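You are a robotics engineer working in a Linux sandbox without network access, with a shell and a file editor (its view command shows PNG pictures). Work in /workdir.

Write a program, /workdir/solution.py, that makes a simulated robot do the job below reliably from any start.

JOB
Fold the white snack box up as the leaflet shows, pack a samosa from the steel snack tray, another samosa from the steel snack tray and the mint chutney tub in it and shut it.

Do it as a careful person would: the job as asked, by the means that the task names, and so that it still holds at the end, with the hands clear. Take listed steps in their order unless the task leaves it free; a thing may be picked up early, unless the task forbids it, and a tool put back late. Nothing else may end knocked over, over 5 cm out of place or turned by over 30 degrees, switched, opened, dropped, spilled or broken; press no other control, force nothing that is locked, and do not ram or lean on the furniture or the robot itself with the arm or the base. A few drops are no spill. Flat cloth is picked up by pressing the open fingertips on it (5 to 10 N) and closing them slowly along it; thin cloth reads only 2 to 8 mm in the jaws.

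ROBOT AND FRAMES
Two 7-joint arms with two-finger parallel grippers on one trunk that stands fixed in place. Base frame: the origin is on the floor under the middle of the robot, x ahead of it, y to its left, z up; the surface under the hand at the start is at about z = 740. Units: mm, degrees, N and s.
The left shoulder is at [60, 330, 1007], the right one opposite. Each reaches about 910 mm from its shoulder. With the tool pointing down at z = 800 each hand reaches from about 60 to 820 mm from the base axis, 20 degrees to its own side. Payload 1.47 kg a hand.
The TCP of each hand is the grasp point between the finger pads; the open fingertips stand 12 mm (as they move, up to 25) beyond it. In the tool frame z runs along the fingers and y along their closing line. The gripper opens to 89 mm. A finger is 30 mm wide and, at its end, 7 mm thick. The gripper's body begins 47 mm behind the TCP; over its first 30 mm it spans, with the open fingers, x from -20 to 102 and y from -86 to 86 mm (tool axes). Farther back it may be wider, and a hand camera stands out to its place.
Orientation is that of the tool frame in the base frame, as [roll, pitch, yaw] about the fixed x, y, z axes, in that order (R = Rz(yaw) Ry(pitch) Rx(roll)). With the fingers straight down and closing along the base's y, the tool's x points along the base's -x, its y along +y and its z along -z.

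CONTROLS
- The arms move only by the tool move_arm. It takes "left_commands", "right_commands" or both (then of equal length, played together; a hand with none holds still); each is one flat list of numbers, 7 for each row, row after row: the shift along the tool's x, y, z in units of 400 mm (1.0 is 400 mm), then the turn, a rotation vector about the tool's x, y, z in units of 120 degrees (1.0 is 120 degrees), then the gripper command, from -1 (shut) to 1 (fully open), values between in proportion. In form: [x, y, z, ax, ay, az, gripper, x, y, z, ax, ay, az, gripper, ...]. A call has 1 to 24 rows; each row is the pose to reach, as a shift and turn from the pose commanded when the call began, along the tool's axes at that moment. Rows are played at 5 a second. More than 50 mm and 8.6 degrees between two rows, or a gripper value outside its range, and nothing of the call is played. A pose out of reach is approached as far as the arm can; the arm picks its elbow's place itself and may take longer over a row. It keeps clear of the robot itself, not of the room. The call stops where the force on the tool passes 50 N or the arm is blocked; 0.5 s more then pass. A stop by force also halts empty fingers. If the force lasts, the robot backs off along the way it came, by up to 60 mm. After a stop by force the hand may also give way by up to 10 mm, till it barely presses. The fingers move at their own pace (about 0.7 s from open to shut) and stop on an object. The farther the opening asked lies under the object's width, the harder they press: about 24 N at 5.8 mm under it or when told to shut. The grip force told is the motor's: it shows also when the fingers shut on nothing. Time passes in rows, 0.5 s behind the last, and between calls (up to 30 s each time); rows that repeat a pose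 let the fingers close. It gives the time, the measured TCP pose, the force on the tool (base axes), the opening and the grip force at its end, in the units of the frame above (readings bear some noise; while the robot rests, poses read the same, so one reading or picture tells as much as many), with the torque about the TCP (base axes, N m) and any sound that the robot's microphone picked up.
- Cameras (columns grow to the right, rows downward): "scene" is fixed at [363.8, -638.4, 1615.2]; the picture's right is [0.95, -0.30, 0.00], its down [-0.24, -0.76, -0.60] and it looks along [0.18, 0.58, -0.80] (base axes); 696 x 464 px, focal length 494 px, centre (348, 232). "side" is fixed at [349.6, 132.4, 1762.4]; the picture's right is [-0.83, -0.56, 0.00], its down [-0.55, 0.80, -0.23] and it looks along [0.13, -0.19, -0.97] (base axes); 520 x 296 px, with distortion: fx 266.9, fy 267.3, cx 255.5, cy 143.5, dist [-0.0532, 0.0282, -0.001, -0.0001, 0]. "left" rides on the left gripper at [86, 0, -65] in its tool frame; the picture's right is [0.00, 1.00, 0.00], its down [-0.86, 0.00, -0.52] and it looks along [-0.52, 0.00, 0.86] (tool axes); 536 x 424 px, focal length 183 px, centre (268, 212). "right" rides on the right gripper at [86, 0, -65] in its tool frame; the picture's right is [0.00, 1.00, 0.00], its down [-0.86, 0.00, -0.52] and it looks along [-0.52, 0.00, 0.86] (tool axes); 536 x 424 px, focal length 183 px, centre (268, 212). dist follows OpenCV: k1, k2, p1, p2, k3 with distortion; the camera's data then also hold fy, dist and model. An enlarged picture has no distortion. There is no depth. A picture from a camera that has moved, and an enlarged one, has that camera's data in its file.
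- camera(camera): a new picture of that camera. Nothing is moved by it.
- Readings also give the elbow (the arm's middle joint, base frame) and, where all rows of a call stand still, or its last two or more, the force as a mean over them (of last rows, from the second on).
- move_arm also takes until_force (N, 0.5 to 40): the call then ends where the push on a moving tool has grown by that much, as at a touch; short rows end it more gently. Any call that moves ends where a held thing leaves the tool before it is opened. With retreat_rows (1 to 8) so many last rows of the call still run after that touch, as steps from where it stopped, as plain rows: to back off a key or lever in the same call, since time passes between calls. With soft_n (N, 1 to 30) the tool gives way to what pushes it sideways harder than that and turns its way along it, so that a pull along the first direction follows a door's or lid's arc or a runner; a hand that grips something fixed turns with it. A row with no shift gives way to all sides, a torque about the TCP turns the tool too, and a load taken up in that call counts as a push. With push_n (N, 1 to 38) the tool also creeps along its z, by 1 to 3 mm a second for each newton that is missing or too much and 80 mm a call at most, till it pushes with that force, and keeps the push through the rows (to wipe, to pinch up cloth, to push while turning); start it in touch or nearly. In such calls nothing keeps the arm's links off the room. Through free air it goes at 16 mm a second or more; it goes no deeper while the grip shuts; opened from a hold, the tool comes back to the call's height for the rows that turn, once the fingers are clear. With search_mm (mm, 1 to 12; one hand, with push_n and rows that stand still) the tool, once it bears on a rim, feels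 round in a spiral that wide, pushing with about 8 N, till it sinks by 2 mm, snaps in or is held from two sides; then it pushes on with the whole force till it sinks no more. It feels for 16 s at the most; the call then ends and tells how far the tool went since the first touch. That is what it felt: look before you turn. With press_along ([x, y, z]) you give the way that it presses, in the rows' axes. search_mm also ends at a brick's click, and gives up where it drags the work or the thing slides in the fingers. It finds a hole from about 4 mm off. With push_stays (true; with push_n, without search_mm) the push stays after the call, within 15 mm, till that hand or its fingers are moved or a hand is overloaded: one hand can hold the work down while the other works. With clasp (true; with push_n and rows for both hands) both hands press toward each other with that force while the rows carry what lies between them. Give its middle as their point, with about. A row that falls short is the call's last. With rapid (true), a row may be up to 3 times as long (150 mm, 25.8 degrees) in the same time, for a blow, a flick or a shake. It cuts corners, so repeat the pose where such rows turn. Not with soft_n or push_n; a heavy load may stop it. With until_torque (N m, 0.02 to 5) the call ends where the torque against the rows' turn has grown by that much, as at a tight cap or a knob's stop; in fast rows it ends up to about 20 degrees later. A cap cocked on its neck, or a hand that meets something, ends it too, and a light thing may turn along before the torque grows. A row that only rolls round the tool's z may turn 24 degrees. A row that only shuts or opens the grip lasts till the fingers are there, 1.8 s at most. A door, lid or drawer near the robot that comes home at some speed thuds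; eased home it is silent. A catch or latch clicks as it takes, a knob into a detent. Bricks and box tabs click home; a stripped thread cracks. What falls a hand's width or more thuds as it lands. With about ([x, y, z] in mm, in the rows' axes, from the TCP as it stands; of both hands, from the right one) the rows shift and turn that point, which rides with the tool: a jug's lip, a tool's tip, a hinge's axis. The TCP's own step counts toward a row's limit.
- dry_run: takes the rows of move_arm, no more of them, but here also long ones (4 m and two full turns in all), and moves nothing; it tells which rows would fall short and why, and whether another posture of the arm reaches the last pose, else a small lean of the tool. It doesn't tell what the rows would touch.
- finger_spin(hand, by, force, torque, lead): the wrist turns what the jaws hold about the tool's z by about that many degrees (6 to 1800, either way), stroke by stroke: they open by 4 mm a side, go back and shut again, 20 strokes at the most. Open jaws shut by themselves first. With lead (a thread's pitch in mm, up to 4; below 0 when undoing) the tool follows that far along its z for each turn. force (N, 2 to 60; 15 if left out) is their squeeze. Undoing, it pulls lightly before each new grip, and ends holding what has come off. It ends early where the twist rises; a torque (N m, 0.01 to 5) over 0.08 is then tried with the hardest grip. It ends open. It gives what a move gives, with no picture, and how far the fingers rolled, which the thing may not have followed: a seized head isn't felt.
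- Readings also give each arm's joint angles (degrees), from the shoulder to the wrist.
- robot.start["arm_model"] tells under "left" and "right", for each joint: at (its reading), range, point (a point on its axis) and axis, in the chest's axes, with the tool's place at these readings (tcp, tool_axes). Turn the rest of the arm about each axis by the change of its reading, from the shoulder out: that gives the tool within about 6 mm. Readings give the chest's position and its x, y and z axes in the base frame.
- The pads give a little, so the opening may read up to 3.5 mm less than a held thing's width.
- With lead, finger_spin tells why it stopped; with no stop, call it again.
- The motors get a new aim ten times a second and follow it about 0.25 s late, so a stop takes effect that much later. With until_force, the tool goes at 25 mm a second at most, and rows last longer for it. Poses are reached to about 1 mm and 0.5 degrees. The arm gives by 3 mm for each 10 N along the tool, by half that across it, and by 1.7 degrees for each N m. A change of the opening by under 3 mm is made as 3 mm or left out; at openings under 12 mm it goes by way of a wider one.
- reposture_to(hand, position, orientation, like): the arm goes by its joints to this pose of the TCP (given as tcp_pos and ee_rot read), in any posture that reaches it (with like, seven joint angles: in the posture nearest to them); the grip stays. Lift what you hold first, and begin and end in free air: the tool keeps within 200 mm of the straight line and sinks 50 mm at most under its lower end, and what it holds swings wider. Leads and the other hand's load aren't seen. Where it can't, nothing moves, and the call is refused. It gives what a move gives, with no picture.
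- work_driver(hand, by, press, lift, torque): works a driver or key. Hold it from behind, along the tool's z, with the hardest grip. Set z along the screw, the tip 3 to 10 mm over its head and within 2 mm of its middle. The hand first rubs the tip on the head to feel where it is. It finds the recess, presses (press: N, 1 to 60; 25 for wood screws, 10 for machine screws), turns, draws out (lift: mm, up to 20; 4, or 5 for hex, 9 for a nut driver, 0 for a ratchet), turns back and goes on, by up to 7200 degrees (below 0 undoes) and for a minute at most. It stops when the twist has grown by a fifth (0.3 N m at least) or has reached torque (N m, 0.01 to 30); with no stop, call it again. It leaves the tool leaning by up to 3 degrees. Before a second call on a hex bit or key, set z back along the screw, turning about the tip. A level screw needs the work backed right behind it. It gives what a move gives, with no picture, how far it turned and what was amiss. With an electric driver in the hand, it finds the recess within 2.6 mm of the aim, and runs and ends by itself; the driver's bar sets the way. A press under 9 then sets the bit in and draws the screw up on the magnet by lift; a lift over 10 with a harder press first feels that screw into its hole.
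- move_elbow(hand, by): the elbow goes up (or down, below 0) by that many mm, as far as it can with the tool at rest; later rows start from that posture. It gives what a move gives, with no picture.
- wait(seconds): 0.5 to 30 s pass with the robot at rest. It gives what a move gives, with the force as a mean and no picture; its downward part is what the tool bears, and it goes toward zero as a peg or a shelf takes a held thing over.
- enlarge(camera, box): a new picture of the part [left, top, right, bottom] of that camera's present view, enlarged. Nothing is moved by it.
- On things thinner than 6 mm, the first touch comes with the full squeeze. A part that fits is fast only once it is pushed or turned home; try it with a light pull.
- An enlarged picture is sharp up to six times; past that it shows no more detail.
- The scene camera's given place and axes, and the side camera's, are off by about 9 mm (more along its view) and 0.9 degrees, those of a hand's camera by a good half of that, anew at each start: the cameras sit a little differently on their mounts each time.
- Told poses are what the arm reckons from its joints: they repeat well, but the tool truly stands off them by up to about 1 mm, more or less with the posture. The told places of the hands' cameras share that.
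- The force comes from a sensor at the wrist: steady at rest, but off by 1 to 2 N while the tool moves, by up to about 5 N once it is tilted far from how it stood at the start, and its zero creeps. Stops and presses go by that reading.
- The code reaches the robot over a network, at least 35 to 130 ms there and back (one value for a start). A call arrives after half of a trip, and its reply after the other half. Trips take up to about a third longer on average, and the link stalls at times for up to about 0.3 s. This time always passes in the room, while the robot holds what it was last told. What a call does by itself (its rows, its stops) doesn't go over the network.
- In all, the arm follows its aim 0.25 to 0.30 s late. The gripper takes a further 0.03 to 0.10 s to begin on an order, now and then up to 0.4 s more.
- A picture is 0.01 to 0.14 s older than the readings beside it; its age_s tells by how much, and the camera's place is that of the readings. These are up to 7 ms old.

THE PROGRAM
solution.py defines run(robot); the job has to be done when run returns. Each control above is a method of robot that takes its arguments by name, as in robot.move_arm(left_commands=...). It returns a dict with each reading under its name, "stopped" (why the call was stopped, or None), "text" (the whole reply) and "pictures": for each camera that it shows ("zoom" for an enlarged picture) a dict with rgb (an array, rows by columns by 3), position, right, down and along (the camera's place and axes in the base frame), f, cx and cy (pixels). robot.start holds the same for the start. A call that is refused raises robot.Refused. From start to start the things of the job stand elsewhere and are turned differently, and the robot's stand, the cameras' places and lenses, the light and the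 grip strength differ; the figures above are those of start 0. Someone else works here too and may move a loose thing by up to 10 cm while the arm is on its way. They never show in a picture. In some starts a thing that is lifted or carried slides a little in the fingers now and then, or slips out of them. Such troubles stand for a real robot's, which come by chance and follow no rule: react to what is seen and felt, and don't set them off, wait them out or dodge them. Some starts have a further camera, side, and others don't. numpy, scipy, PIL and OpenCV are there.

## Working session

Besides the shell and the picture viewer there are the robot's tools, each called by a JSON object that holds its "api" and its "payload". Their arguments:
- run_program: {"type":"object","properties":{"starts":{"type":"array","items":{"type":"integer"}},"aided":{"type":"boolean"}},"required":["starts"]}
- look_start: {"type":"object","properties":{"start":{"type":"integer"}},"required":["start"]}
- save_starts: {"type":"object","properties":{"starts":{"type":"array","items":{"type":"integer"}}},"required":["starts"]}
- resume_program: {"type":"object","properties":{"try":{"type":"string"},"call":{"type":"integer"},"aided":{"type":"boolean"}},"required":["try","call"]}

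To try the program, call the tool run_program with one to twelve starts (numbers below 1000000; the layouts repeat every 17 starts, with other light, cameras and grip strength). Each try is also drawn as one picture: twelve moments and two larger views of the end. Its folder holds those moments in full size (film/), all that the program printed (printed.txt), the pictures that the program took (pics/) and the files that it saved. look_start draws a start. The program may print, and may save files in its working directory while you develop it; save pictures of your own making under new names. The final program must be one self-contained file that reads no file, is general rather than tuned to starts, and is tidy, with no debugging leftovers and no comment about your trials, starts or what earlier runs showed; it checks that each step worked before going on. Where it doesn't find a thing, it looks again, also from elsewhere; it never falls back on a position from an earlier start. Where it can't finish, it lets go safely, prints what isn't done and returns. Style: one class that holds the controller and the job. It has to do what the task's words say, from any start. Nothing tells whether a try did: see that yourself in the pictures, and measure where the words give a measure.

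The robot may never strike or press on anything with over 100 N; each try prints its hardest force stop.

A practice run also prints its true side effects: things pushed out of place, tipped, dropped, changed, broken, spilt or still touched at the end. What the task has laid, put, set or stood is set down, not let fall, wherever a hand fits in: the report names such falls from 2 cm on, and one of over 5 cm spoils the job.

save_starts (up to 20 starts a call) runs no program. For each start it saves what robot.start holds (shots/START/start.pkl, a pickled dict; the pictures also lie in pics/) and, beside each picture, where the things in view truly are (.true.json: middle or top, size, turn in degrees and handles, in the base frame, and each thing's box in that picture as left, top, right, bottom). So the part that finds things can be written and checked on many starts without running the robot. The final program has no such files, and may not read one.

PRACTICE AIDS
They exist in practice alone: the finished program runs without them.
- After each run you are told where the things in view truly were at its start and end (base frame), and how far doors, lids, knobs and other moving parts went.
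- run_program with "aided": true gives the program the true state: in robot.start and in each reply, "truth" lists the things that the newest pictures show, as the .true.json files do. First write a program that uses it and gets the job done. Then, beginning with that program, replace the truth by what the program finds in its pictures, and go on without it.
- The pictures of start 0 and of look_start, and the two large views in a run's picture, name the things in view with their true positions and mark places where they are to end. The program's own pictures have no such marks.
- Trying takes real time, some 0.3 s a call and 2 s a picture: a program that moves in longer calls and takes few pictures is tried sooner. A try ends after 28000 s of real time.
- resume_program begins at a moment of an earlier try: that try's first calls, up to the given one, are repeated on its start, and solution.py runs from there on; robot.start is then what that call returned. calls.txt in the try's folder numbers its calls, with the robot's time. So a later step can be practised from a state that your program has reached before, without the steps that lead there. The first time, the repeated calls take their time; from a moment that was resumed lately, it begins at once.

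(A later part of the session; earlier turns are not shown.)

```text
truly, at the end (base frame, mm): white snack box middle [513.0, -88.0, 741.0], turned -174.0 degrees; samosa middle [469.0, -105.0, 752.0], turned 6.0 degrees; samosa middle [567.0, -107.0, 752.0], turned -114.0 degrees; mint chutney tub middle [510.0, -64.0, 754.0], turned -118.0 degrees; white snack box wall top middle [504.0, -11.0, 797.0], turned to 85.1 degrees (shut 90.0, open 0.0); white snack box lid flap middle [505.0, -18.0, 772.0], turned to 87.5 degrees (shut 90.0, open 0.0); white snack box front wall middle [504.0, -9.0, 769.0], turned to 89.5 degrees (shut 90.0, open 0.0); white snack box inner wall middle [505.0, -14.0, 770.0], turned to 94.2 degrees (shut 90.0, open 0.0); white snack box right front ear middle [438.0, -19.0, 769.0], turned to 89.6 degrees (shut 90.0, open 0.0); white snack box left front ear middle [571.0, -4.0, 769.0], turned to 89.6 degrees (shut 90.0, open 0.0); white snack box lid middle [513.0, -94.0, 797.0], turned to 92.4 degrees (shut 90.0, open 0.0); white snack box right lid wing middle [423.0, -100.0, 775.0], turned to 96.2 degrees (shut 90.0, open 0.0); white snack box left lid wing middle [602.0, -80.0, 775.0], turned to 97.0 degrees (shut 90.0, open 0.0); white snack box right side middle [417.0, -99.0, 769.0], turned to 90.4 degrees (shut 90.0, open 0.0); white snack box left side middle [608.0, -78.0, 769.0], turned to 89.7 degrees (shut 90.0, open 0.0); white snack box back wall middle [521.0, -169.0, 769.0], turned to 87.9 degrees (shut 90.0, open 0.0)
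truly, parts that move: white snack box right side turns from 90 (shut) to 0 (open) degrees: -0 at the start, -0 to 155.4 on the way, 90.4 at the end; white snack box right back ear turns from 90 (shut) to 0 (open) degrees: 0 at the start, -50.6 to 154.2 on the way, 89.5 at the end; white snack box right front ear turns from 90 (shut) to 0 (open) degrees: -0 at the start, -50.6 to 153 on the way, 89.6 at the end; white snack box back wall turns from 90 (shut) to 0 (open) degrees: -0 at the start, -0.1 to 90.4 on the way, 87.9 at the end; white snack box front wall turns from 90 (shut) to 0 (open) degrees: -0 at the start, -0.1 to 90.5 on the way, 89.5 at the end; white snack box wall top turns from 90 (shut) to 0 (open) degrees: -0 at the start, -0 to 91.3 on the way, 85.1 at the end; white snack box right lid wing turns from 90 (shut) to 0 (open) degrees: 0 at the start, 0 to 163.9 on the way, 96.2 at the end; white snack box inner wall turns from 90 (shut) to 0 (open) degrees: -0 at the start, -0 to 139.1 on the way, 94.2 at the end
The box is folded, packed and shut.

start 296: the program ran to its end; ended at 776 s after 360 calls; force stops 0; side effects: none; picture: runs/111_start296/film.png
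truly, at the start (base frame, mm): white snack box middle [461.0, -237.0, 741.0], turned 173.0 degrees; samosa middle [590.0, 116.0, 754.0], turned -46.0 degrees; white snack box inside top [461.0, -238.0, 742.0], turned 173.0 degrees; samosa middle [507.0, 131.0, 754.0], turned -96.0 degrees; mint chutney tub middle [674.0, 90.0, 756.0], turned -104.0 degrees; steel snack tray middle [587.0, 111.0, 746.0], turned -104.0 degrees; white snack box right side middle [338.0, -221.0, 741.0], turned to -0.0 degrees (shut 90.0, open 0.0); white snack box right back ear middle [324.0, -326.0, 741.0], turned to 0.0 degrees (shut 90.0, open 0.0); white snack box back wall middle [447.0, -343.0, 741.0], turned to -0.0 degrees (shut 90.0, open 0.0); white snack box right front ear middle [352.0, -115.0, 741.0], turned to -0.0 degrees (shut 90.0, open 0.0); white snack box front wall middle [475.0, -130.0, 741.0], turned to -0.0 degrees (shut 90.0, open 0.0); white snack box inner wall middle [483.0, -70.0, 741.0], turned to -0.0 degrees (shut 90.0, open 0.0); white snack box wall top middle [479.0, -100.0, 741.0], turned to -0.0 degrees (shut 90.0, open 0.0); white snack box left side middle [584.0, -253.0, 741.0], turned to 0.0 degrees (shut 90.0, open 0.0); white snack box left back ear middle [570.0, -358.0, 741.0], turned to 0.0 degrees (shut 90.0, open 0.0); white snack box left front ear middle [598.0, -147.0, 741.0], turned to -0.0 degrees (shut 90.0, open 0.0)
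truly, at the end (base frame, mm): white snack box middle [397.0, -175.0, 741.0], turned -178.0 degrees; samosa middle [350.0, -191.0, 752.0], turned 2.0 degrees; white snack box inside top [397.0, -176.0, 742.0], turned -178.0 degrees; samosa middle [443.0, -189.0, 752.0], turned 2.0 degrees; mint chutney tub middle [395.0, -152.0, 754.0], turned -82.0 degrees; white snack box wall top middle [394.0, -98.0, 797.0], turned to 85.7 degrees (shut 90.0, open 0.0); white snack box front wall middle [394.0, -95.0, 769.0], turned to 89.5 degrees (shut 90.0, open 0.0); white snack box lid flap middle [394.0, -104.0, 772.0], turned to 87.3 degrees (shut 90.0, open 0.0); white snack box inner wall middle [394.0, -101.0, 770.0], turned to 93.6 degrees (shut 90.0, open 0.0); white snack box right front ear middle [328.0, -100.0, 768.0], turned to 89.6 degrees (shut 90.0, open 0.0); white snack box lid middle [397.0, -181.0, 796.0], turned to 92.6 degrees (shut 90.0, open 0.0); white snack box left lid wing middle [487.0, -174.0, 774.0], turned to 95.8 degrees (shut 90.0, open 0.0); white snack box right lid wing middle [307.0, -180.0, 774.0], turned to 95.6 degrees (shut 90.0, open 0.0); white snack box left side middle [493.0, -172.0, 769.0], turned to 89.8 degrees (shut 90.0, open 0.0); white snack box right side middle [301.0, -179.0, 769.0], turned to 90.9 degrees (shut 90.0, open 0.0); white snack box back wall middle [400.0, -256.0, 769.0], turned to 87.9 degrees (shut 90.0, open 0.0)
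truly, parts that move: white snack box right side turns from 90 (shut) to 0 (open) degrees: -0 at the start, -0 to 154.7 on the way, 90.9 at the end; white snack box right back ear turns from 90 (shut) to 0 (open) degrees: 0 at the start, -47.9 to 153.2 on the way, 89.6 at the end; white snack box back wall turns from 90 (shut) to 0 (open) degrees: -0 at the start, -0 to 90.4 on the way, 87.9 at the end; white snack box right front ear turns from 90 (shut) to 0 (open) degrees: -0 at the start, -47.9 to 154.2 on the way, 89.6 at the end; white snack box front wall turns from 90 (shut) to 0 (open) degrees: -0 at the start, -0.1 to 90.6 on the way, 89.5 at the end; white snack box inner wall turns from 90 (shut) to 0 (open) degrees: -0 at the start, -0 to 139.8 on the way, 93.6 at the end; white snack box wall top turns from 90 (shut) to 0 (open) degrees: -0 at the start, -0 to 91.5 on the way, 85.7 at the end; white snack box left side turns from 90 (shut) to 0 (open) degrees: 0 at the start, 0 to 154.2 on the way, 89.8 at the end
The box is folded, packed and shut.

start 297: the program ran to its end; ended at 788 s after 369 calls; force stops 0; side effects: none; picture: runs/111_start297/film.png
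truly, at the start (base frame, mm): white snack box middle [407.0, -139.0, 741.0], turned 172.0 degrees; samosa middle [629.0, 284.0, 754.0], turned -180.0 degrees; white snack box inside top [407.0, -140.0, 742.0], turned 172.0 degrees; samosa middle [623.0, 200.0, 754.0], turned -130.0 degrees; mint chutney tub middle [605.0, 113.0, 756.0], turned 172.0 degrees; white snack box front wall middle [422.0, -32.0, 741.0], turned to -0.0 degrees (shut 90.0, open 0.0); white snack box left side middle [530.0, -155.0, 741.0], turned to 0.0 degrees (shut 90.0, open 0.0); white snack box wall top middle [426.0, -2.0, 741.0], turned to -0.0 degrees (shut 90.0, open 0.0); white snack box left front ear middle [544.0, -50.0, 741.0], turned to -0.0 degrees (shut 90.0, open 0.0); white snack box back wall middle [393.0, -246.0, 741.0], turned to -0.0 degrees (shut 90.0, open 0.0); white snack box inner wall middle [430.0, 28.0, 741.0], turned to -0.0 degrees (shut 90.0, open 0.0); white snack box left back ear middle [516.0, -261.0, 741.0], turned to 0.0 degrees (shut 90.0, open 0.0); white snack box right side middle [284.0, -122.0, 741.0], turned to 0.0 degrees (shut 90.0, open 0.0); white snack box right front ear middle [299.0, -17.0, 741.0], turned to -0.0 degrees (shut 90.0, open 0.0); white snack box right back ear middle [270.0, -228.0, 741.0], turned to 0.0 degrees (shut 90.0, open 0.0); steel snack tray middle [617.0, 203.0, 746.0], turned 172.0 degrees
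truly, at the end (base frame, mm): white snack box middle [424.0, -150.0, 741.0], turned -180.0 degrees; samosa middle [369.0, -176.0, 752.0], turned 120.0 degrees; white snack box inside top [424.0, -151.0, 742.0], turned -180.0 degrees; samosa middle [476.0, -175.0, 752.0], turned -120.0 degrees; mint chutney tub middle [424.0, -126.0, 754.0], turned -127.0 degrees; white snack box wall top middle [423.0, -72.0, 797.0], turned to 87.5 degrees (shut 90.0, open 0.0); white snack box lid flap middle [423.0, -78.0, 772.0], turned to 87.6 degrees (shut 90.0, open 0.0); white snack box front wall middle [423.0, -70.0, 769.0], turned to 89.5 degrees (shut 90.0, open 0.0); white snack box inner wall middle [423.0, -75.0, 770.0], turned to 91.8 degrees (shut 90.0, open 0.0); white snack box left front ear middle [490.0, -72.0, 768.0], turned to 89.6 degrees (shut 90.0, open 0.0); white snack box lid middle [424.0, -155.0, 797.0], turned to 92.3 degrees (shut 90.0, open 0.0); white snack box right lid wing middle [334.0, -152.0, 775.0], turned to 96.0 degrees (shut 90.0, open 0.0); white snack box left lid wing middle [514.0, -151.0, 775.0], turned to 95.2 degrees (shut 90.0, open 0.0); white snack box right side middle [328.0, -150.0, 769.0], turned to 89.7 degrees (shut 90.0, open 0.0); white snack box left side middle [520.0, -149.0, 769.0], turned to 90.8 degrees (shut 90.0, open 0.0); white snack box back wall middle [425.0, -230.0, 769.0], turned to 87.9 degrees (shut 90.0, open 0.0)
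truly, parts that move: white snack box front wall turns from 90 (shut) to 0 (open) degrees: -0 at the start, -0.1 to 90.6 on the way, 89.5 at the end; white snack box left side turns from 90 (shut) to 0 (open) degrees: 0 at the start, 0 to 153.7 on the way, 90.8 at the end; white snack box wall top turns from 90 (shut) to 0 (open) degrees: -0 at the start, -0 to 91.2 on the way, 87.5 at the end; white snack box left front ear turns from 90 (shut) to 0 (open) degrees: -0 at the start, -43.6 to 153.2 on the way, 89.6 at the end; white snack box back wall turns from 90 (shut) to 0 (open) degrees: -0 at the start, -0 to 90.4 on the way, 87.9 at the end; white snack box inner wall turns from 90 (shut) to 0 (open) degrees: -0 at the start, -0 to 140.4 on the way, 91.8 at the end; white snack box left back ear turns from 90 (shut) to 0 (open) degrees: 0 at the start, -43.5 to 153.6 on the way, 89.6 at the end; white snack box right side turns from 90 (shut) to 0 (open) degrees: 0 at the start, 0 to 152.8 on the way, 89.7 at the end
The box is folded, packed and shut.

start 298: the program ran to its end; ended at 899 s after 427 calls; force stops 0; side effects: none; picture: runs/111_start298/film.png
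truly, at the start (base frame, mm): white snack box middle [550.0, -69.0, 741.0], turned 152.0 degrees; samosa middle [470.0, 167.0, 756.0], turned -78.0 degrees; white snack box inside top [549.0, -70.0, 742.0], turned 152.0 degrees; samosa middle [553.0, 178.0, 756.0], turned -28.0 degrees; mint chutney tub middle [642.0, 178.0, 757.0], turned -86.0 degrees; white snack box back wall middle [499.0, -164.0, 741.0], turned to -0.0 degrees (shut 90.0, open 0.0); white snack box right back ear middle [391.0, -105.0, 741.0], turned to 0.0 degrees (shut 90.0, open 0.0); white snack box lid middle [450.0, -256.0, 741.0], turned to 0.0 degrees (shut 90.0, open 0.0); white snack box right lid wing middle [347.0, -205.0, 741.0], turned to 0.0 degrees (shut 90.0, open 0.0); white snack box right side middle [440.0, -11.0, 741.0], turned to 0.1 degrees (shut 90.0, open 0.0); white snack box left back ear middle [609.0, -221.0, 741.0], turned to -0.0 degrees (shut 90.0, open 0.0); white snack box left lid wing middle [549.0, -313.0, 741.0], turned to -0.0 degrees (shut 90.0, open 0.0); white snack box left side middle [659.0, -128.0, 741.0], turned to -0.0 degrees (shut 90.0, open 0.0); white snack box lid flap middle [403.0, -344.0, 741.0], turned to -0.0 degrees (shut 90.0, open 0.0); white snack box front wall middle [601.0, 26.0, 741.0], turned to -0.1 degrees (shut 90.0, open 0.0); white snack box right front ear middle [491.0, 83.0, 741.0], turned to 0.0 degrees (shut 90.0, open 0.0)
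truly, at the end (base frame, mm): white snack box middle [483.0, -118.0, 741.0], turned -170.0 degrees; samosa middle [440.0, -141.0, 752.0], turned 11.0 degrees; white snack box inside top [484.0, -119.0, 742.0], turned -170.0 degrees; samosa middle [530.0, -124.0, 752.0], turned 10.0 degrees; mint chutney tub middle [477.0, -95.0, 754.0], turned -18.0 degrees; white snack box wall top middle [469.0, -41.0, 797.0], turned to 86.8 degrees (shut 90.0, open 0.0); white snack box lid flap middle [471.0, -48.0, 773.0], turned to 87.6 degrees (shut 90.0, open 0.0); white snack box front wall middle [469.0, -39.0, 769.0], turned to 89.5 degrees (shut 90.0, open 0.0); white snack box inner wall middle [470.0, -44.0, 770.0], turned to 92.4 degrees (shut 90.0, open 0.0); white snack box right front ear middle [404.0, -54.0, 769.0], turned to 89.6 degrees (shut 90.0, open 0.0); white snack box left front ear middle [535.0, -29.0, 769.0], turned to 89.6 degrees (shut 90.0, open 0.0); white snack box lid middle [484.0, -123.0, 797.0], turned to 92.3 degrees (shut 90.0, open 0.0); white snack box right lid wing middle [395.0, -136.0, 775.0], turned to 95.3 degrees (shut 90.0, open 0.0); white snack box left lid wing middle [573.0, -103.0, 775.0], turned to 95.8 degrees (shut 90.0, open 0.0); white snack box right side middle [389.0, -135.0, 769.0], turned to 89.6 degrees (shut 90.0, open 0.0); white snack box left side middle [578.0, -100.0, 769.0], turned to 89.8 degrees (shut 90.0, open 0.0)
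truly, parts that move: white snack box back wall turns from 90 (shut) to 0 (open) degrees: -0 at the start, -0.1 to 90.4 on the way, 87.9 at the end; white snack box right back ear turns from 90 (shut) to 0 (open) degrees: 0 at the start, -42.4 to 154.1 on the way, 89.5 at the end; white snack box lid turns from 90 (shut) to 0 (open) degrees: 0 at the start, -1.7 to 92.9 on the way, 92.3 at the end; white snack box right lid wing turns from 90 (shut) to 0 (open) degrees: 0 at the start, 0 to 162.6 on the way, 95.3 at the end; white snack box right side turns from 90 (shut) to 0 (open) degrees: 0.1 at the start, -0 to 153.5 on the way, 89.6 at the end; white snack box left back ear turns from 90 (shut) to 0 (open) degrees: -0 at the start, -45.1 to 154.6 on the way, 89.5 at the end; white snack box left lid wing turns from 90 (shut) to 0 (open) degrees: -0 at the start, -0 to 163.6 on the way, 95.8 at the end; white snack box left side turns from 90 (shut) to 0 (open) degrees: -0 at the start, -0.1 to 154.2 on the way, 89.8 at the end
The box is folded, packed and shut.

start 299: the program ran to its end; ended at 811 s after 385 calls; force stops 0; side effects: none; picture: runs/111_start299/film.png
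truly, at the start (base frame, mm): white snack box middle [452.0, -56.0, 741.0], turned 152.0 degrees; samosa middle [493.0, 303.0, 754.0], turned -126.0 degrees; white snack box inside top [451.0, -57.0, 742.0], turned 152.0 degrees; samosa middle [556.0, 248.0, 754.0], turned -76.0 degrees; mint chutney tub middle [616.0, 183.0, 756.0], turned -134.0 degrees; white snack box right side middle [343.0, 3.0, 741.0], turned to -0.0 degrees (shut 90.0, open 0.0); white snack box back wall middle [400.0, -150.0, 741.0], turned to -0.0 degrees (shut 90.0, open 0.0); white snack box right back ear middle [292.0, -90.0, 741.0], turned to 0.0 degrees (shut 90.0, open 0.0); white snack box front wall middle [503.0, 39.0, 741.0], turned to -0.0 degrees (shut 90.0, open 0.0); white snack box right front ear middle [394.0, 97.0, 741.0], turned to -0.0 degrees (shut 90.0, open 0.0); white snack box wall top middle [518.0, 66.0, 741.0], turned to 0.0 degrees (shut 90.0, open 0.0); white snack box left side middle [561.0, -115.0, 741.0], turned to -0.0 degrees (shut 90.0, open 0.0); white snack box lid middle [351.0, -242.0, 741.0], turned to 0.0 degrees (shut 90.0, open 0.0); white snack box right lid wing middle [248.0, -191.0, 741.0], turned to 0.0 degrees (shut 90.0, open 0.0); white snack box inner wall middle [532.0, 92.0, 741.0], turned to 0.0 degrees (shut 90.0, open 0.0); white snack box left back ear middle [510.0, -208.0, 741.0], turned to 0.0 degrees (shut 90.0, open 0.0)
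truly, at the end (base frame, mm): white snack box middle [431.0, -61.0, 741.0], turned 179.0 degrees; samosa middle [384.0, -75.0, 752.0], turned -1.0 degrees; white snack box inside top [431.0, -62.0, 742.0], turned 179.0 degrees; samosa middle [482.0, -87.0, 752.0], turned -121.0 degrees; mint chutney tub middle [434.0, -37.0, 754.0], turned -119.0 degrees; white snack box wall top middle [432.0, 16.0, 797.0], turned to 88.3 degrees (shut 90.0, open 0.0); white snack box lid flap middle [432.0, 10.0, 773.0], turned to 87.6 degrees (shut 90.0, open 0.0); white snack box front wall middle [432.0, 19.0, 769.0], turned to 89.5 degrees (shut 90.0, open 0.0); white snack box inner wall middle [432.0, 14.0, 770.0], turned to 90.9 degrees (shut 90.0, open 0.0); white snack box left front ear middle [499.0, 15.0, 769.0], turned to 89.6 degrees (shut 90.0, open 0.0); white snack box right front ear middle [365.0, 17.0, 769.0], turned to 89.6 degrees (shut 90.0, open 0.0); white snack box lid middle [431.0, -67.0, 797.0], turned to 92.3 degrees (shut 90.0, open 0.0); white snack box left lid wing middle [521.0, -64.0, 775.0], turned to 96.0 degrees (shut 90.0, open 0.0); white snack box right lid wing middle [340.0, -62.0, 775.0], turned to 95.5 degrees (shut 90.0, open 0.0); white snack box left side middle [527.0, -63.0, 769.0], turned to 90.0 degrees (shut 90.0, open 0.0); white snack box right side middle [335.0, -60.0, 769.0], turned to 90.1 degrees (shut 90.0, open 0.0)
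truly, parts that move: white snack box right side turns from 90 (shut) to 0 (open) degrees: -0 at the start, -0 to 154.7 on the way, 90.1 at the end; white snack box back wall turns from 90 (shut) to 0 (open) degrees: -0 at the start, -0 to 90.4 on the way, 87.9 at the end; white snack box right back ear turns from 90 (shut) to 0 (open) degrees: 0 at the start, -47.6 to 154.9 on the way, 89.5 at the end; white snack box front wall turns from 90 (shut) to 0 (open) degrees: -0 at the start, -0.1 to 90.6 on the way, 89.5 at the end; white snack box right front ear turns from 90 (shut) to 0 (open) degrees: -0 at the start, -47.6 to 154.3 on the way, 89.6 at the end; white snack box wall top turns from 90 (shut) to 0 (open) degrees: 0 at the start, 0 to 92.1 on the way, 88.3 at the end; white snack box left side turns from 90 (shut) to 0 (open) degrees: -0 at the start, -0 to 155.1 on the way, 90 at the end; white snack box lid turns from 90 (shut) to 0 (open) degrees: 0 at the start, -1.6 to 93.1 on the way, 92.3 at the end
The box is folded, packed and shut.

start 300: the program ran to its end; ended at 843 s after 404 calls; force stops 0; side effects: none; picture: runs/111_start300/film.png
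truly, at the start (base frame, mm): white snack box middle [422.0, -239.0, 741.0], turned -151.0 degrees; samosa middle [312.0, 59.0, 754.0], turned -81.0 degrees; white snack box inside top [423.0, -240.0, 742.0], turned -151.0 degrees; samosa middle [396.0, 64.0, 754.0], turned -31.0 degrees; mint chutney tub middle [484.0, 59.0, 756.0], turned -89.0 degrees; white snack box back wall middle [474.0, -333.0, 741.0], turned to -0.0 degrees (shut 90.0, open 0.0); white snack box left back ear middle [582.0, -273.0, 741.0], turned to 0.0 degrees (shut 90.0, open 0.0); steel snack tray middle [394.0, 59.0, 746.0], turned -89.0 degrees; white snack box lid middle [524.0, -424.0, 741.0], turned to 0.0 degrees (shut 90.0, open 0.0); white snack box left side middle [531.0, -179.0, 741.0], turned to 0.0 degrees (shut 90.0, open 0.0); white snack box left lid wing middle [626.0, -373.0, 741.0], turned to 0.0 degrees (shut 90.0, open 0.0); white snack box right back ear middle [365.0, -392.0, 741.0], turned to 0.0 degrees (shut 90.0, open 0.0); white snack box right side middle [313.0, -298.0, 741.0], turned to -0.0 degrees (shut 90.0, open 0.0); snack box leaflet middle [769.0, -245.0, 873.0], turned -74.0 degrees; white snack box right lid wing middle [425.0, -483.0, 741.0], turned to 0.0 degrees (shut 90.0, open 0.0); white snack box front wall middle [370.0, -144.0, 741.0], turned to -0.0 degrees (shut 90.0, open 0.0)
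truly, at the end (base frame, mm): white snack box middle [487.0, -141.0, 741.0], turned 168.0 degrees; samosa middle [437.0, -145.0, 752.0], turned -12.0 degrees; white snack box inside top [487.0, -142.0, 742.0], turned 168.0 degrees; samosa middle [527.0, -164.0, 752.0], turned -12.0 degrees; mint chutney tub middle [491.0, -117.0, 754.0], turned -72.0 degrees; white snack box wall top middle [503.0, -65.0, 797.0], turned to 87.3 degrees (shut 90.0, open 0.0); white snack box lid flap middle [501.0, -71.0, 774.0], turned to 88.0 degrees (shut 90.0, open 0.0); white snack box front wall middle [503.0, -62.0, 769.0], turned to 89.5 degrees (shut 90.0, open 0.0); white snack box inner wall middle [502.0, -67.0, 770.0], turned to 92.0 degrees (shut 90.0, open 0.0); white snack box left front ear middle [568.0, -78.0, 769.0], turned to 89.6 degrees (shut 90.0, open 0.0); white snack box right front ear middle [437.0, -51.0, 769.0], turned to 89.6 degrees (shut 90.0, open 0.0); white snack box lid middle [486.0, -146.0, 797.0], turned to 91.9 degrees (shut 90.0, open 0.0); white snack box right lid wing middle [399.0, -124.0, 775.0], turned to 96.9 degrees (shut 90.0, open 0.0); white snack box left lid wing middle [575.0, -160.0, 775.0], turned to 95.2 degrees (shut 90.0, open 0.0); white snack box left side middle [581.0, -160.0, 769.0], turned to 89.5 degrees (shut 90.0, open 0.0); white snack box right side middle [393.0, -121.0, 769.0], turned to 89.7 degrees (shut 90.0, open 0.0)
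truly, parts that move: white snack box back wall turns from 90 (shut) to 0 (open) degrees: -0 at the start, -0 to 90.4 on the way, 87.9 at the end; white snack box left back ear turns from 90 (shut) to 0 (open) degrees: 0 at the start, -51.1 to 155.7 on the way, 89.5 at the end; white snack box lid turns from 90 (shut) to 0 (open) degrees: 0 at the start, -1.5 to 93.2 on the way, 91.9 at the end; white snack box left side turns from 90 (shut) to 0 (open) degrees: 0 at the start, 0 to 155.7 on the way, 89.5 at the end; white snack box left lid wing turns from 90 (shut) to 0 (open) degrees: 0 at the start, 0 to 163.5 on the way, 95.2 at the end; white snack box right back ear turns from 90 (shut) to 0 (open) degrees: 0 at the start, -55.9 to 154 on the way, 89.5 at the end; white snack box right side turns from 90 (shut) to 0 (open) degrees: -0 at the start, -0 to 156.8 on the way, 89.7 at the end; white snack box right lid wing turns from 90 (shut) to 0 (open) degrees: 0 at the start, 0 to 165.6 on the way, 96.9 at the end
The box is folded, packed and shut.

start 301: the program ran to its end; ended at 791 s after 376 calls; force stops 0; side effects: none; picture: runs/111_start301/film.png
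truly, at the start (base frame, mm): white snack box middle [492.0, -145.0, 741.0], turned 151.0 degrees; samosa middle [585.0, 330.0, 754.0], turned -171.0 degrees; white snack box inside top [492.0, -146.0, 742.0], turned 151.0 degrees; samosa middle [592.0, 247.0, 754.0], turned -121.0 degrees; mint chutney tub middle [588.0, 158.0, 756.0], turned -179.0 degrees; white snack box right side middle [384.0, -85.0, 741.0], turned to 0.0 degrees (shut 90.0, open 0.0); white snack box back wall middle [440.0, -239.0, 741.0], turned to -0.0 degrees (shut 90.0, open 0.0); white snack box front wall middle [545.0, -51.0, 741.0], turned to -0.0 degrees (shut 90.0, open 0.0); white snack box right back ear middle [333.0, -179.0, 741.0], turned to 0.0 degrees (shut 90.0, open 0.0); white snack box right front ear middle [436.0, 8.0, 741.0], turned to -0.0 degrees (shut 90.0, open 0.0); white snack box wall top middle [559.0, -24.0, 741.0], turned to -0.0 degrees (shut 90.0, open 0.0); white snack box left side middle [601.0, -205.0, 741.0], turned to -0.0 degrees (shut 90.0, open 0.0); white snack box inner wall middle [574.0, 2.0, 741.0], turned to -0.0 degrees (shut 90.0, open 0.0); white snack box left back ear middle [549.0, -298.0, 741.0], turned to 0.0 degrees (shut 90.0, open 0.0); white snack box left front ear middle [652.0, -112.0, 741.0], turned to -0.0 degrees (shut 90.0, open 0.0); white snack box lid middle [390.0, -330.0, 741.0], turned to -0.0 degrees (shut 90.0, open 0.0)
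truly, at the end (base frame, mm): white snack box middle [472.0, -120.0, 741.0], turned 177.0 degrees; samosa middle [415.0, -141.0, 752.0], turned 117.0 degrees; white snack box inside top [472.0, -121.0, 742.0], turned 177.0 degrees; samosa middle [522.0, -146.0, 752.0], turned -123.0 degrees; mint chutney tub middle [474.0, -96.0, 754.0], turned -154.0 degrees; white snack box wall top middle [476.0, -42.0, 797.0], turned to 87.6 degrees (shut 90.0, open 0.0); white snack box lid flap middle [476.0, -49.0, 773.0], turned to 87.8 degrees (shut 90.0, open 0.0); white snack box front wall middle [477.0, -40.0, 769.0], turned to 89.5 degrees (shut 90.0, open 0.0); white snack box inner wall middle [476.0, -45.0, 770.0], turned to 91.6 degrees (shut 90.0, open 0.0); white snack box left front ear middle [543.0, -46.0, 768.0], turned to 89.6 degrees (shut 90.0, open 0.0); white snack box lid middle [472.0, -125.0, 797.0], turned to 92.1 degrees (shut 90.0, open 0.0); white snack box right lid wing middle [382.0, -117.0, 775.0], turned to 95.5 degrees (shut 90.0, open 0.0); white snack box left lid wing middle [562.0, -126.0, 775.0], turned to 97.0 degrees (shut 90.0, open 0.0); white snack box right side middle [377.0, -115.0, 769.0], turned to 90.3 degrees (shut 90.0, open 0.0); white snack box left side middle [568.0, -125.0, 769.0], turned to 91.1 degrees (shut 90.0, open 0.0); white snack box back wall middle [468.0, -200.0, 769.0], turned to 87.9 degrees (shut 90.0, open 0.0)
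truly, parts that move: white snack box right side turns from 90 (shut) to 0 (open) degrees: 0 at the start, 0 to 156 on the way, 90.3 at the end; white snack box back wall turns from 90 (shut) to 0 (open) degrees: -0 at the start, -3.4 to 90.5 on the way, 87.9 at the end; white snack box front wall turns from 90 (shut) to 0 (open) degrees: -0 at the start, -0.2 to 90.6 on the way, 89.5 at the end; white snack box right back ear turns from 90 (shut) to 0 (open) degrees: 0 at the start, -53.2 to 153.8 on the way, 89.5 at the end; white snack box right front ear turns from 90 (shut) to 0 (open) degrees: -0 at the start, -53.3 to 152.9 on the way, 89.6 at the end; white snack box wall top turns from 90 (shut) to 0 (open) degrees: -0 at the start, -0 to 91.6 on the way, 87.6 at the end; white snack box left side turns from 90 (shut) to 0 (open) degrees: -0 at the start, -0 to 155.9 on the way, 91.1 at the end; white snack box inner wall turns from 90 (shut) to 0 (open) degrees: -0 at the start, -0 to 140 on the way, 91.6 at the end
The box is folded, packed and shut.
```

```bash
cd /workdir; ls runs/111_start293/pics | grep -v json | tail -30; cat runs/111_start293/printed.txt; grep -l "again" runs/111_*/printed.txt; wc -l runs/111_*/printed.txt; cat tile.py
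```

```text
212_left.png
238_left.png
244_right.png
259_right.png
262_left.png
269_right.png
271_right.png
287_right.png
289_right.png
306_right.png
308_right.png
325_right.png
332_left.png
336_left.png
339_left.png
341_left.png
343_left.png
371_left.png
375_left.png
378_left.png
380_left.png
391_left.png
395_left.png
397_left.png
400_left.png
407_left.png
411_left.png
414_left.png
416_left.png
441_left.png
The box is folded, packed and shut.
  1 runs/111_start290/printed.txt
  1 runs/111_start291/printed.txt
  1 runs/111_start292/printed.txt
  1 runs/111_start293/printed.txt
  1 runs/111_start294/printed.txt
  1 runs/111_start295/printed.txt
  1 runs/111_start296/printed.txt
  1 runs/111_start297/printed.txt
  1 runs/111_start298/printed.txt
  1 runs/111_start299/printed.txt
  1 runs/111_start300/printed.txt
  1 runs/111_start301/printed.txt
 12 total
import sys,cv2,numpy as np
out=sys.argv[1]; n=int(sys.argv[2]); f=sys.argv[3:]
ims=[cv2.imread(i) for i in f]
h=max(i.shape[0] for i in ims); w=max(i.shape[1] for i in ims)
o=[]
for i,name in zip(ims,f):
    c=np.zeros((h,w,3),np.uint8); c[:i.shape[0],:i.shape[1]]=i
    cv2.putText(c,name.split('/')[-1][:-4],(3,14),0,0.5,(0,255,255),1); o.append(c)
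while len(o)%n: o.append(o[0]*0)
im=np.vstack([np.hstack(o[k:k+n]) for k in range(0,len(o),n)])
cv2.imwrite(out,im)
```

View /workdir/runs/111_start293/film.png

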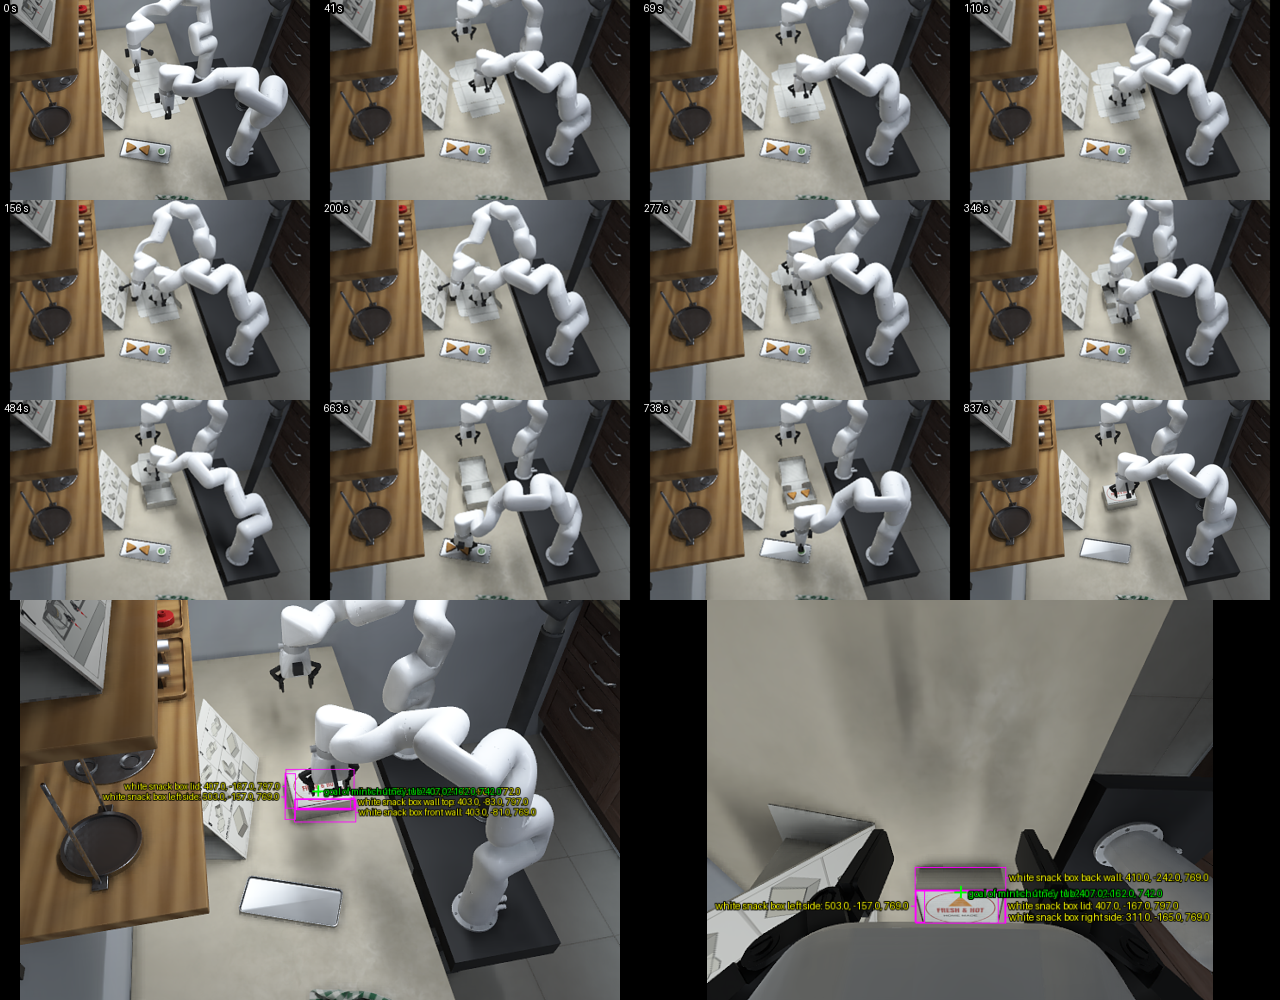

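```bash
cd /workdir; F=""; for s in 290 291 292 293 294 295 296 297 298 299 300 301; do f=$(ls runs/111_start$s/pics/*_left.png | tail -3 | head -1); cp $f v/${s}_open.png; F="$F v/${s}_open.png"; done; python3 tile.py v/a.png 4 $F; python3 -c "
import cv2;i=cv2.imread('v/a.png');cv2.imwrite('v/a.png',cv2.resize(i,None,fx=0.8,fy=0.8,interpolation=cv2.INTER_AREA))"
```

```text
(no output)
```

View /workdir/v/a.png

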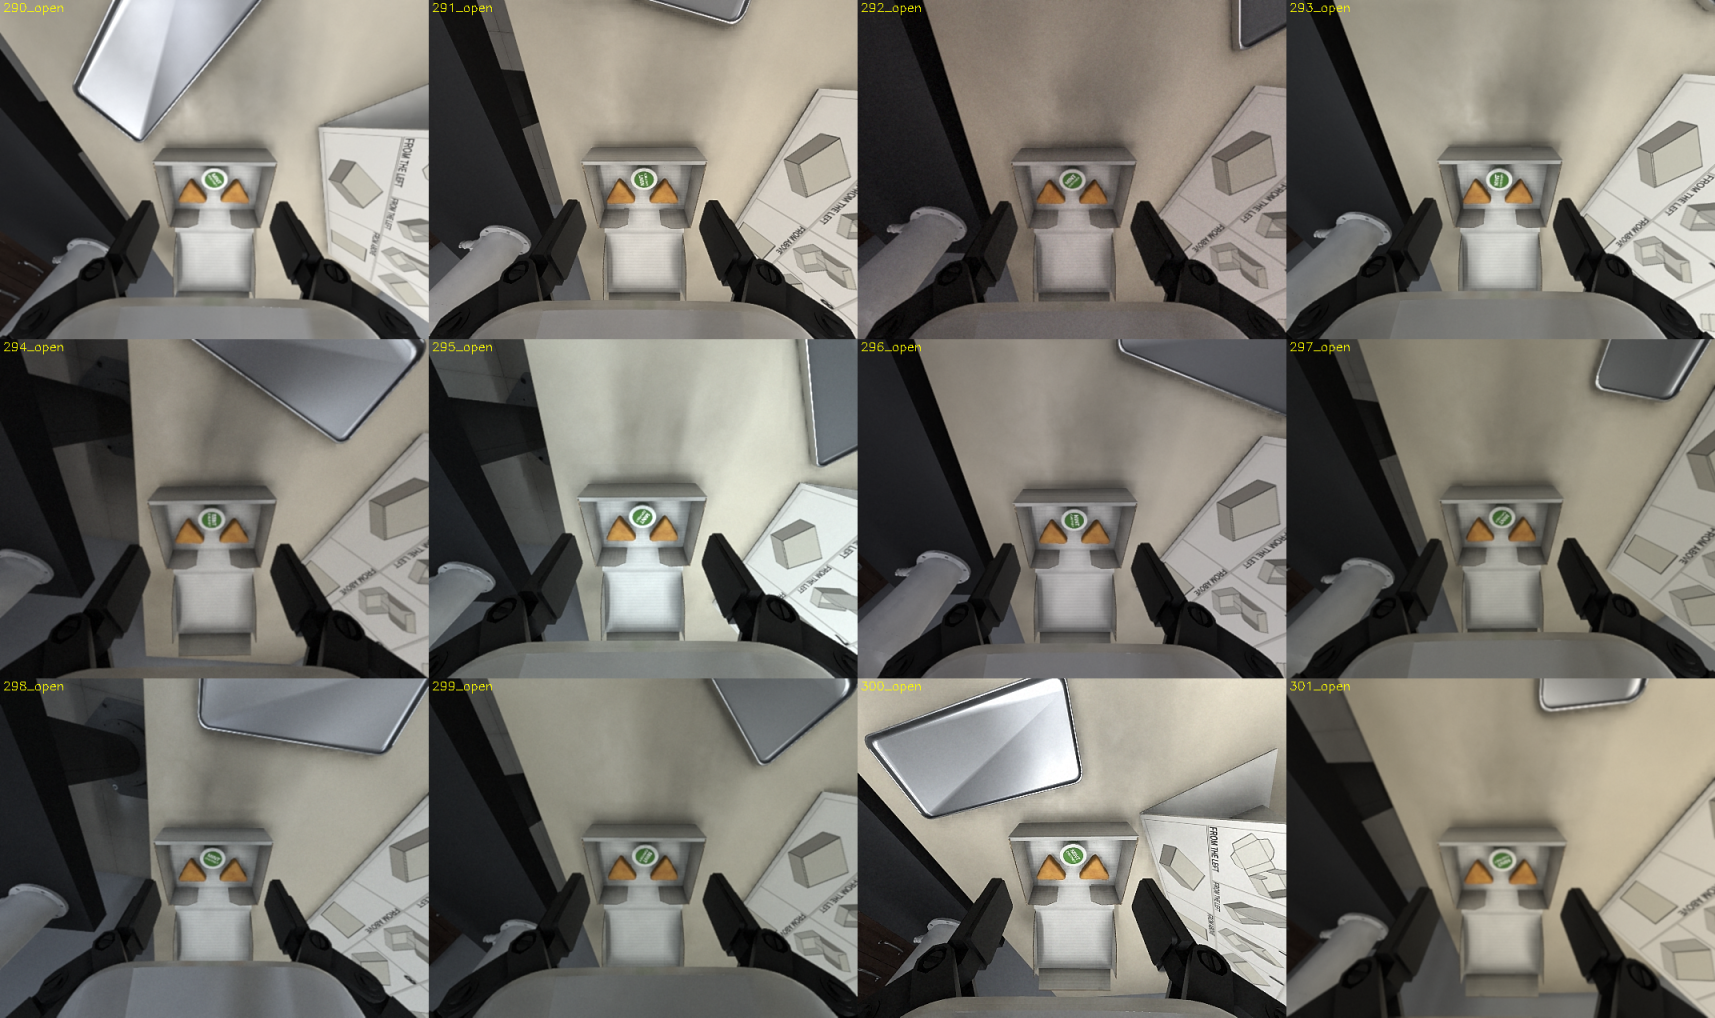

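{"api": "run_program", "payload": {"starts": [302,303,304,305,306,307,308,309,310,311,312,313]}}

```text
start 302: the program ran to its end; ended at 825 s after 389 calls; force stops 0; side effects: none; picture: runs/112_start302/film.png
truly, at the start (base frame, mm): white snack box middle [415.0, -154.0, 741.0], turned 164.0 degrees; samosa middle [432.0, 256.0, 754.0], turned -129.0 degrees; white snack box inside top [414.0, -155.0, 742.0], turned 164.0 degrees; samosa middle [492.0, 198.0, 754.0], turned -79.0 degrees; mint chutney tub middle [548.0, 129.0, 756.0], turned -137.0 degrees; steel snack tray middle [487.0, 195.0, 746.0], turned -137.0 degrees; white snack box front wall middle [445.0, -51.0, 741.0], turned to -0.0 degrees (shut 90.0, open 0.0); white snack box left side middle [534.0, -189.0, 741.0], turned to 0.0 degrees (shut 90.0, open 0.0); white snack box wall top middle [454.0, -22.0, 741.0], turned to -0.0 degrees (shut 90.0, open 0.0); white snack box left front ear middle [564.0, -87.0, 741.0], turned to -0.0 degrees (shut 90.0, open 0.0); white snack box inner wall middle [462.0, 7.0, 741.0], turned to -0.0 degrees (shut 90.0, open 0.0); white snack box back wall middle [384.0, -257.0, 741.0], turned to -0.0 degrees (shut 90.0, open 0.0); white snack box right side middle [296.0, -119.0, 741.0], turned to -0.0 degrees (shut 90.0, open 0.0); white snack box right front ear middle [326.0, -17.0, 741.0], turned to -0.0 degrees (shut 90.0, open 0.0); white snack box left back ear middle [503.0, -291.0, 741.0], turned to 0.0 degrees (shut 90.0, open 0.0); white snack box right back ear middle [266.0, -221.0, 741.0], turned to 0.0 degrees (shut 90.0, open 0.0)
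truly, at the end (base frame, mm): white snack box middle [432.0, -158.0, 741.0], turned 178.0 degrees; samosa middle [385.0, -171.0, 752.0], turned -1.0 degrees; white snack box inside top [432.0, -159.0, 742.0], turned 178.0 degrees; samosa middle [482.0, -185.0, 752.0], turned -122.0 degrees; mint chutney tub middle [431.0, -135.0, 754.0], turned -124.0 degrees; white snack box wall top middle [435.0, -80.0, 797.0], turned to 87.4 degrees (shut 90.0, open 0.0); white snack box lid flap middle [435.0, -86.0, 773.0], turned to 87.9 degrees (shut 90.0, open 0.0); white snack box front wall middle [435.0, -78.0, 769.0], turned to 89.5 degrees (shut 90.0, open 0.0); white snack box inner wall middle [435.0, -83.0, 770.0], turned to 91.9 degrees (shut 90.0, open 0.0); white snack box right front ear middle [368.0, -78.0, 769.0], turned to 89.6 degrees (shut 90.0, open 0.0); white snack box left front ear middle [501.0, -82.0, 769.0], turned to 89.6 degrees (shut 90.0, open 0.0); white snack box lid middle [432.0, -163.0, 797.0], turned to 92.0 degrees (shut 90.0, open 0.0); white snack box right lid wing middle [342.0, -156.0, 775.0], turned to 96.2 degrees (shut 90.0, open 0.0); white snack box left lid wing middle [523.0, -162.0, 775.0], turned to 95.5 degrees (shut 90.0, open 0.0); white snack box right side middle [336.0, -155.0, 769.0], turned to 89.9 degrees (shut 90.0, open 0.0); white snack box left side middle [528.0, -161.0, 769.0], turned to 90.2 degrees (shut 90.0, open 0.0)
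truly, parts that move: white snack box front wall turns from 90 (shut) to 0 (open) degrees: -0 at the start, -0.1 to 90.5 on the way, 89.5 at the end; white snack box left side turns from 90 (shut) to 0 (open) degrees: 0 at the start, 0 to 155 on the way, 90.2 at the end; white snack box wall top turns from 90 (shut) to 0 (open) degrees: -0 at the start, -0 to 91.7 on the way, 87.4 at the end; white snack box left front ear turns from 90 (shut) to 0 (open) degrees: -0 at the start, -48.3 to 153.3 on the way, 89.6 at the end; white snack box inner wall turns from 90 (shut) to 0 (open) degrees: -0 at the start, -0 to 139.4 on the way, 91.9 at the end; white snack box back wall turns from 90 (shut) to 0 (open) degrees: -0 at the start, -0.1 to 90.4 on the way, 87.9 at the end; white snack box right side turns from 90 (shut) to 0 (open) degrees: -0 at the start, -0 to 154.4 on the way, 89.9 at the end; white snack box right front ear turns from 90 (shut) to 0 (open) degrees: -0 at the start, -46.5 to 153.9 on the way, 89.6 at the end
The box is folded, packed and shut.

start 303: the program ran to its end; ended at 878 s after 402 calls; force stops 1, the hardest at 50 N; side effects: none; picture: runs/112_start303/film.png
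truly, at the start (base frame, mm): white snack box middle [480.0, -107.0, 741.0], turned 143.0 degrees; samosa middle [617.0, 245.0, 754.0], turned -50.0 degrees; white snack box inside top [479.0, -108.0, 742.0], turned 143.0 degrees; samosa middle [535.0, 267.0, 754.0], turned -100.0 degrees; mint chutney tub middle [699.0, 213.0, 756.0], turned -108.0 degrees; steel snack tray middle [613.0, 241.0, 746.0], turned -108.0 degrees; white snack box right front ear middle [446.0, 53.0, 741.0], turned to -0.0 degrees (shut 90.0, open 0.0); white snack box back wall middle [415.0, -192.0, 741.0], turned to -0.0 degrees (shut 90.0, open 0.0); white snack box right back ear middle [317.0, -117.0, 741.0], turned to 0.0 degrees (shut 90.0, open 0.0); white snack box right side middle [381.0, -32.0, 741.0], turned to 0.0 degrees (shut 90.0, open 0.0); white snack box left back ear middle [514.0, -266.0, 741.0], turned to 0.0 degrees (shut 90.0, open 0.0); white snack box left side middle [579.0, -182.0, 741.0], turned to -0.0 degrees (shut 90.0, open 0.0); white snack box inner wall middle [582.0, 27.0, 741.0], turned to -0.0 degrees (shut 90.0, open 0.0); white snack box lid middle [352.0, -275.0, 741.0], turned to -0.0 degrees (shut 90.0, open 0.0); white snack box front wall middle [545.0, -21.0, 741.0], turned to -0.0 degrees (shut 90.0, open 0.0); white snack box wall top middle [564.0, 3.0, 741.0], turned to -0.0 degrees (shut 90.0, open 0.0)
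truly, at the end (base frame, mm): white snack box middle [467.0, -102.0, 741.0], turned 178.0 degrees; white snack box inside top [467.0, -104.0, 742.0], turned 178.0 degrees; samosa middle [515.0, -130.0, 752.0], turned -123.0 degrees; mint chutney tub middle [465.0, -79.0, 754.0], turned -96.0 degrees; white snack box wall top middle [470.0, -25.0, 797.0], turned to 87.7 degrees (shut 90.0, open 0.0); white snack box lid flap middle [470.0, -31.0, 773.0], turned to 87.6 degrees (shut 90.0, open 0.0); white snack box front wall middle [470.0, -23.0, 769.0], turned to 89.5 degrees (shut 90.0, open 0.0); white snack box inner wall middle [470.0, -28.0, 770.0], turned to 91.5 degrees (shut 90.0, open 0.0); white snack box left front ear middle [537.0, -28.0, 769.0], turned to 89.6 degrees (shut 90.0, open 0.0); white snack box right front ear middle [403.0, -23.0, 769.0], turned to 89.6 degrees (shut 90.0, open 0.0); white snack box lid middle [467.0, -108.0, 797.0], turned to 92.3 degrees (shut 90.0, open 0.0); white snack box right lid wing middle [377.0, -101.0, 775.0], turned to 96.3 degrees (shut 90.0, open 0.0); white snack box left lid wing middle [558.0, -108.0, 775.0], turned to 94.7 degrees (shut 90.0, open 0.0); white snack box left side middle [563.0, -106.0, 769.0], turned to 89.8 degrees (shut 90.0, open 0.0); white snack box right side middle [371.0, -99.0, 769.0], turned to 90.2 degrees (shut 90.0, open 0.0); white snack box back wall middle [464.0, -183.0, 769.0], turned to 87.9 degrees (shut 90.0, open 0.0)
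truly, parts that move: white snack box right front ear turns from 90 (shut) to 0 (open) degrees: -0 at the start, -51.5 to 152.6 on the way, 89.6 at the end; white snack box back wall turns from 90 (shut) to 0 (open) degrees: -0 at the start, -0 to 90.4 on the way, 87.9 at the end; white snack box right back ear turns from 90 (shut) to 0 (open) degrees: 0 at the start, -51.4 to 153.4 on the way, 89.5 at the end; white snack box right side turns from 90 (shut) to 0 (open) degrees: 0 at the start, 0 to 155.6 on the way, 90.2 at the end; white snack box left back ear turns from 90 (shut) to 0 (open) degrees: 0 at the start, -40.7 to 153.7 on the way, 89.5 at the end; white snack box left side turns from 90 (shut) to 0 (open) degrees: -0 at the start, -0 to 153.2 on the way, 89.8 at the end; white snack box inner wall turns from 90 (shut) to 0 (open) degrees: -0 at the start, -0 to 140.3 on the way, 91.5 at the end; white snack box lid turns from 90 (shut) to 0 (open) degrees: -0 at the start, -1.6 to 92.3 on the way, 92.3 at the end
sides: stopped in row 4 (right hand): the force on the tool passed its limit at 50 N (the readings are from after the stop); the commanded pose is now the measured one; trying again
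The box is folded, packed and shut.

start 304: the program ran to its end; ended at 771 s after 374 calls; force stops 0; side effects: none; picture: runs/112_start304/film.png
truly, at the start (base frame, mm): white snack box middle [555.0, -158.0, 741.0], turned 159.0 degrees; samosa middle [765.0, 139.0, 754.0], turned 52.0 degrees; white snack box inside top [554.0, -159.0, 742.0], turned 159.0 degrees; samosa middle [703.0, 196.0, 754.0], turned 102.0 degrees; mint chutney tub middle [647.0, 264.0, 756.0], turned 44.0 degrees; white snack box right side middle [439.0, -114.0, 741.0], turned to 0.0 degrees (shut 90.0, open 0.0); white snack box right back ear middle [401.0, -214.0, 741.0], turned to 0.0 degrees (shut 90.0, open 0.0); white snack box right front ear middle [477.0, -15.0, 741.0], turned to -0.0 degrees (shut 90.0, open 0.0); white snack box back wall middle [517.0, -259.0, 741.0], turned to -0.0 degrees (shut 90.0, open 0.0); white snack box front wall middle [593.0, -57.0, 741.0], turned to -0.0 degrees (shut 90.0, open 0.0); white snack box right lid wing middle [371.0, -319.0, 741.0], turned to 0.0 degrees (shut 90.0, open 0.0); white snack box wall top middle [604.0, -29.0, 741.0], turned to -0.0 degrees (shut 90.0, open 0.0); steel snack tray middle [709.0, 199.0, 746.0], turned 44.0 degrees; roti cloth middle [606.0, 531.0, 753.0], its own corners [[530.0, 536.0, 741.0], [606.0, 578.0, 741.0], [732.0, 582.0, 741.0], [619.0, 481.0, 741.0]], 30% lying open; white snack box lid middle [480.0, -356.0, 741.0], turned to 0.0 degrees (shut 90.0, open 0.0); white snack box inner wall middle [614.0, -1.0, 741.0], turned to -0.0 degrees (shut 90.0, open 0.0)
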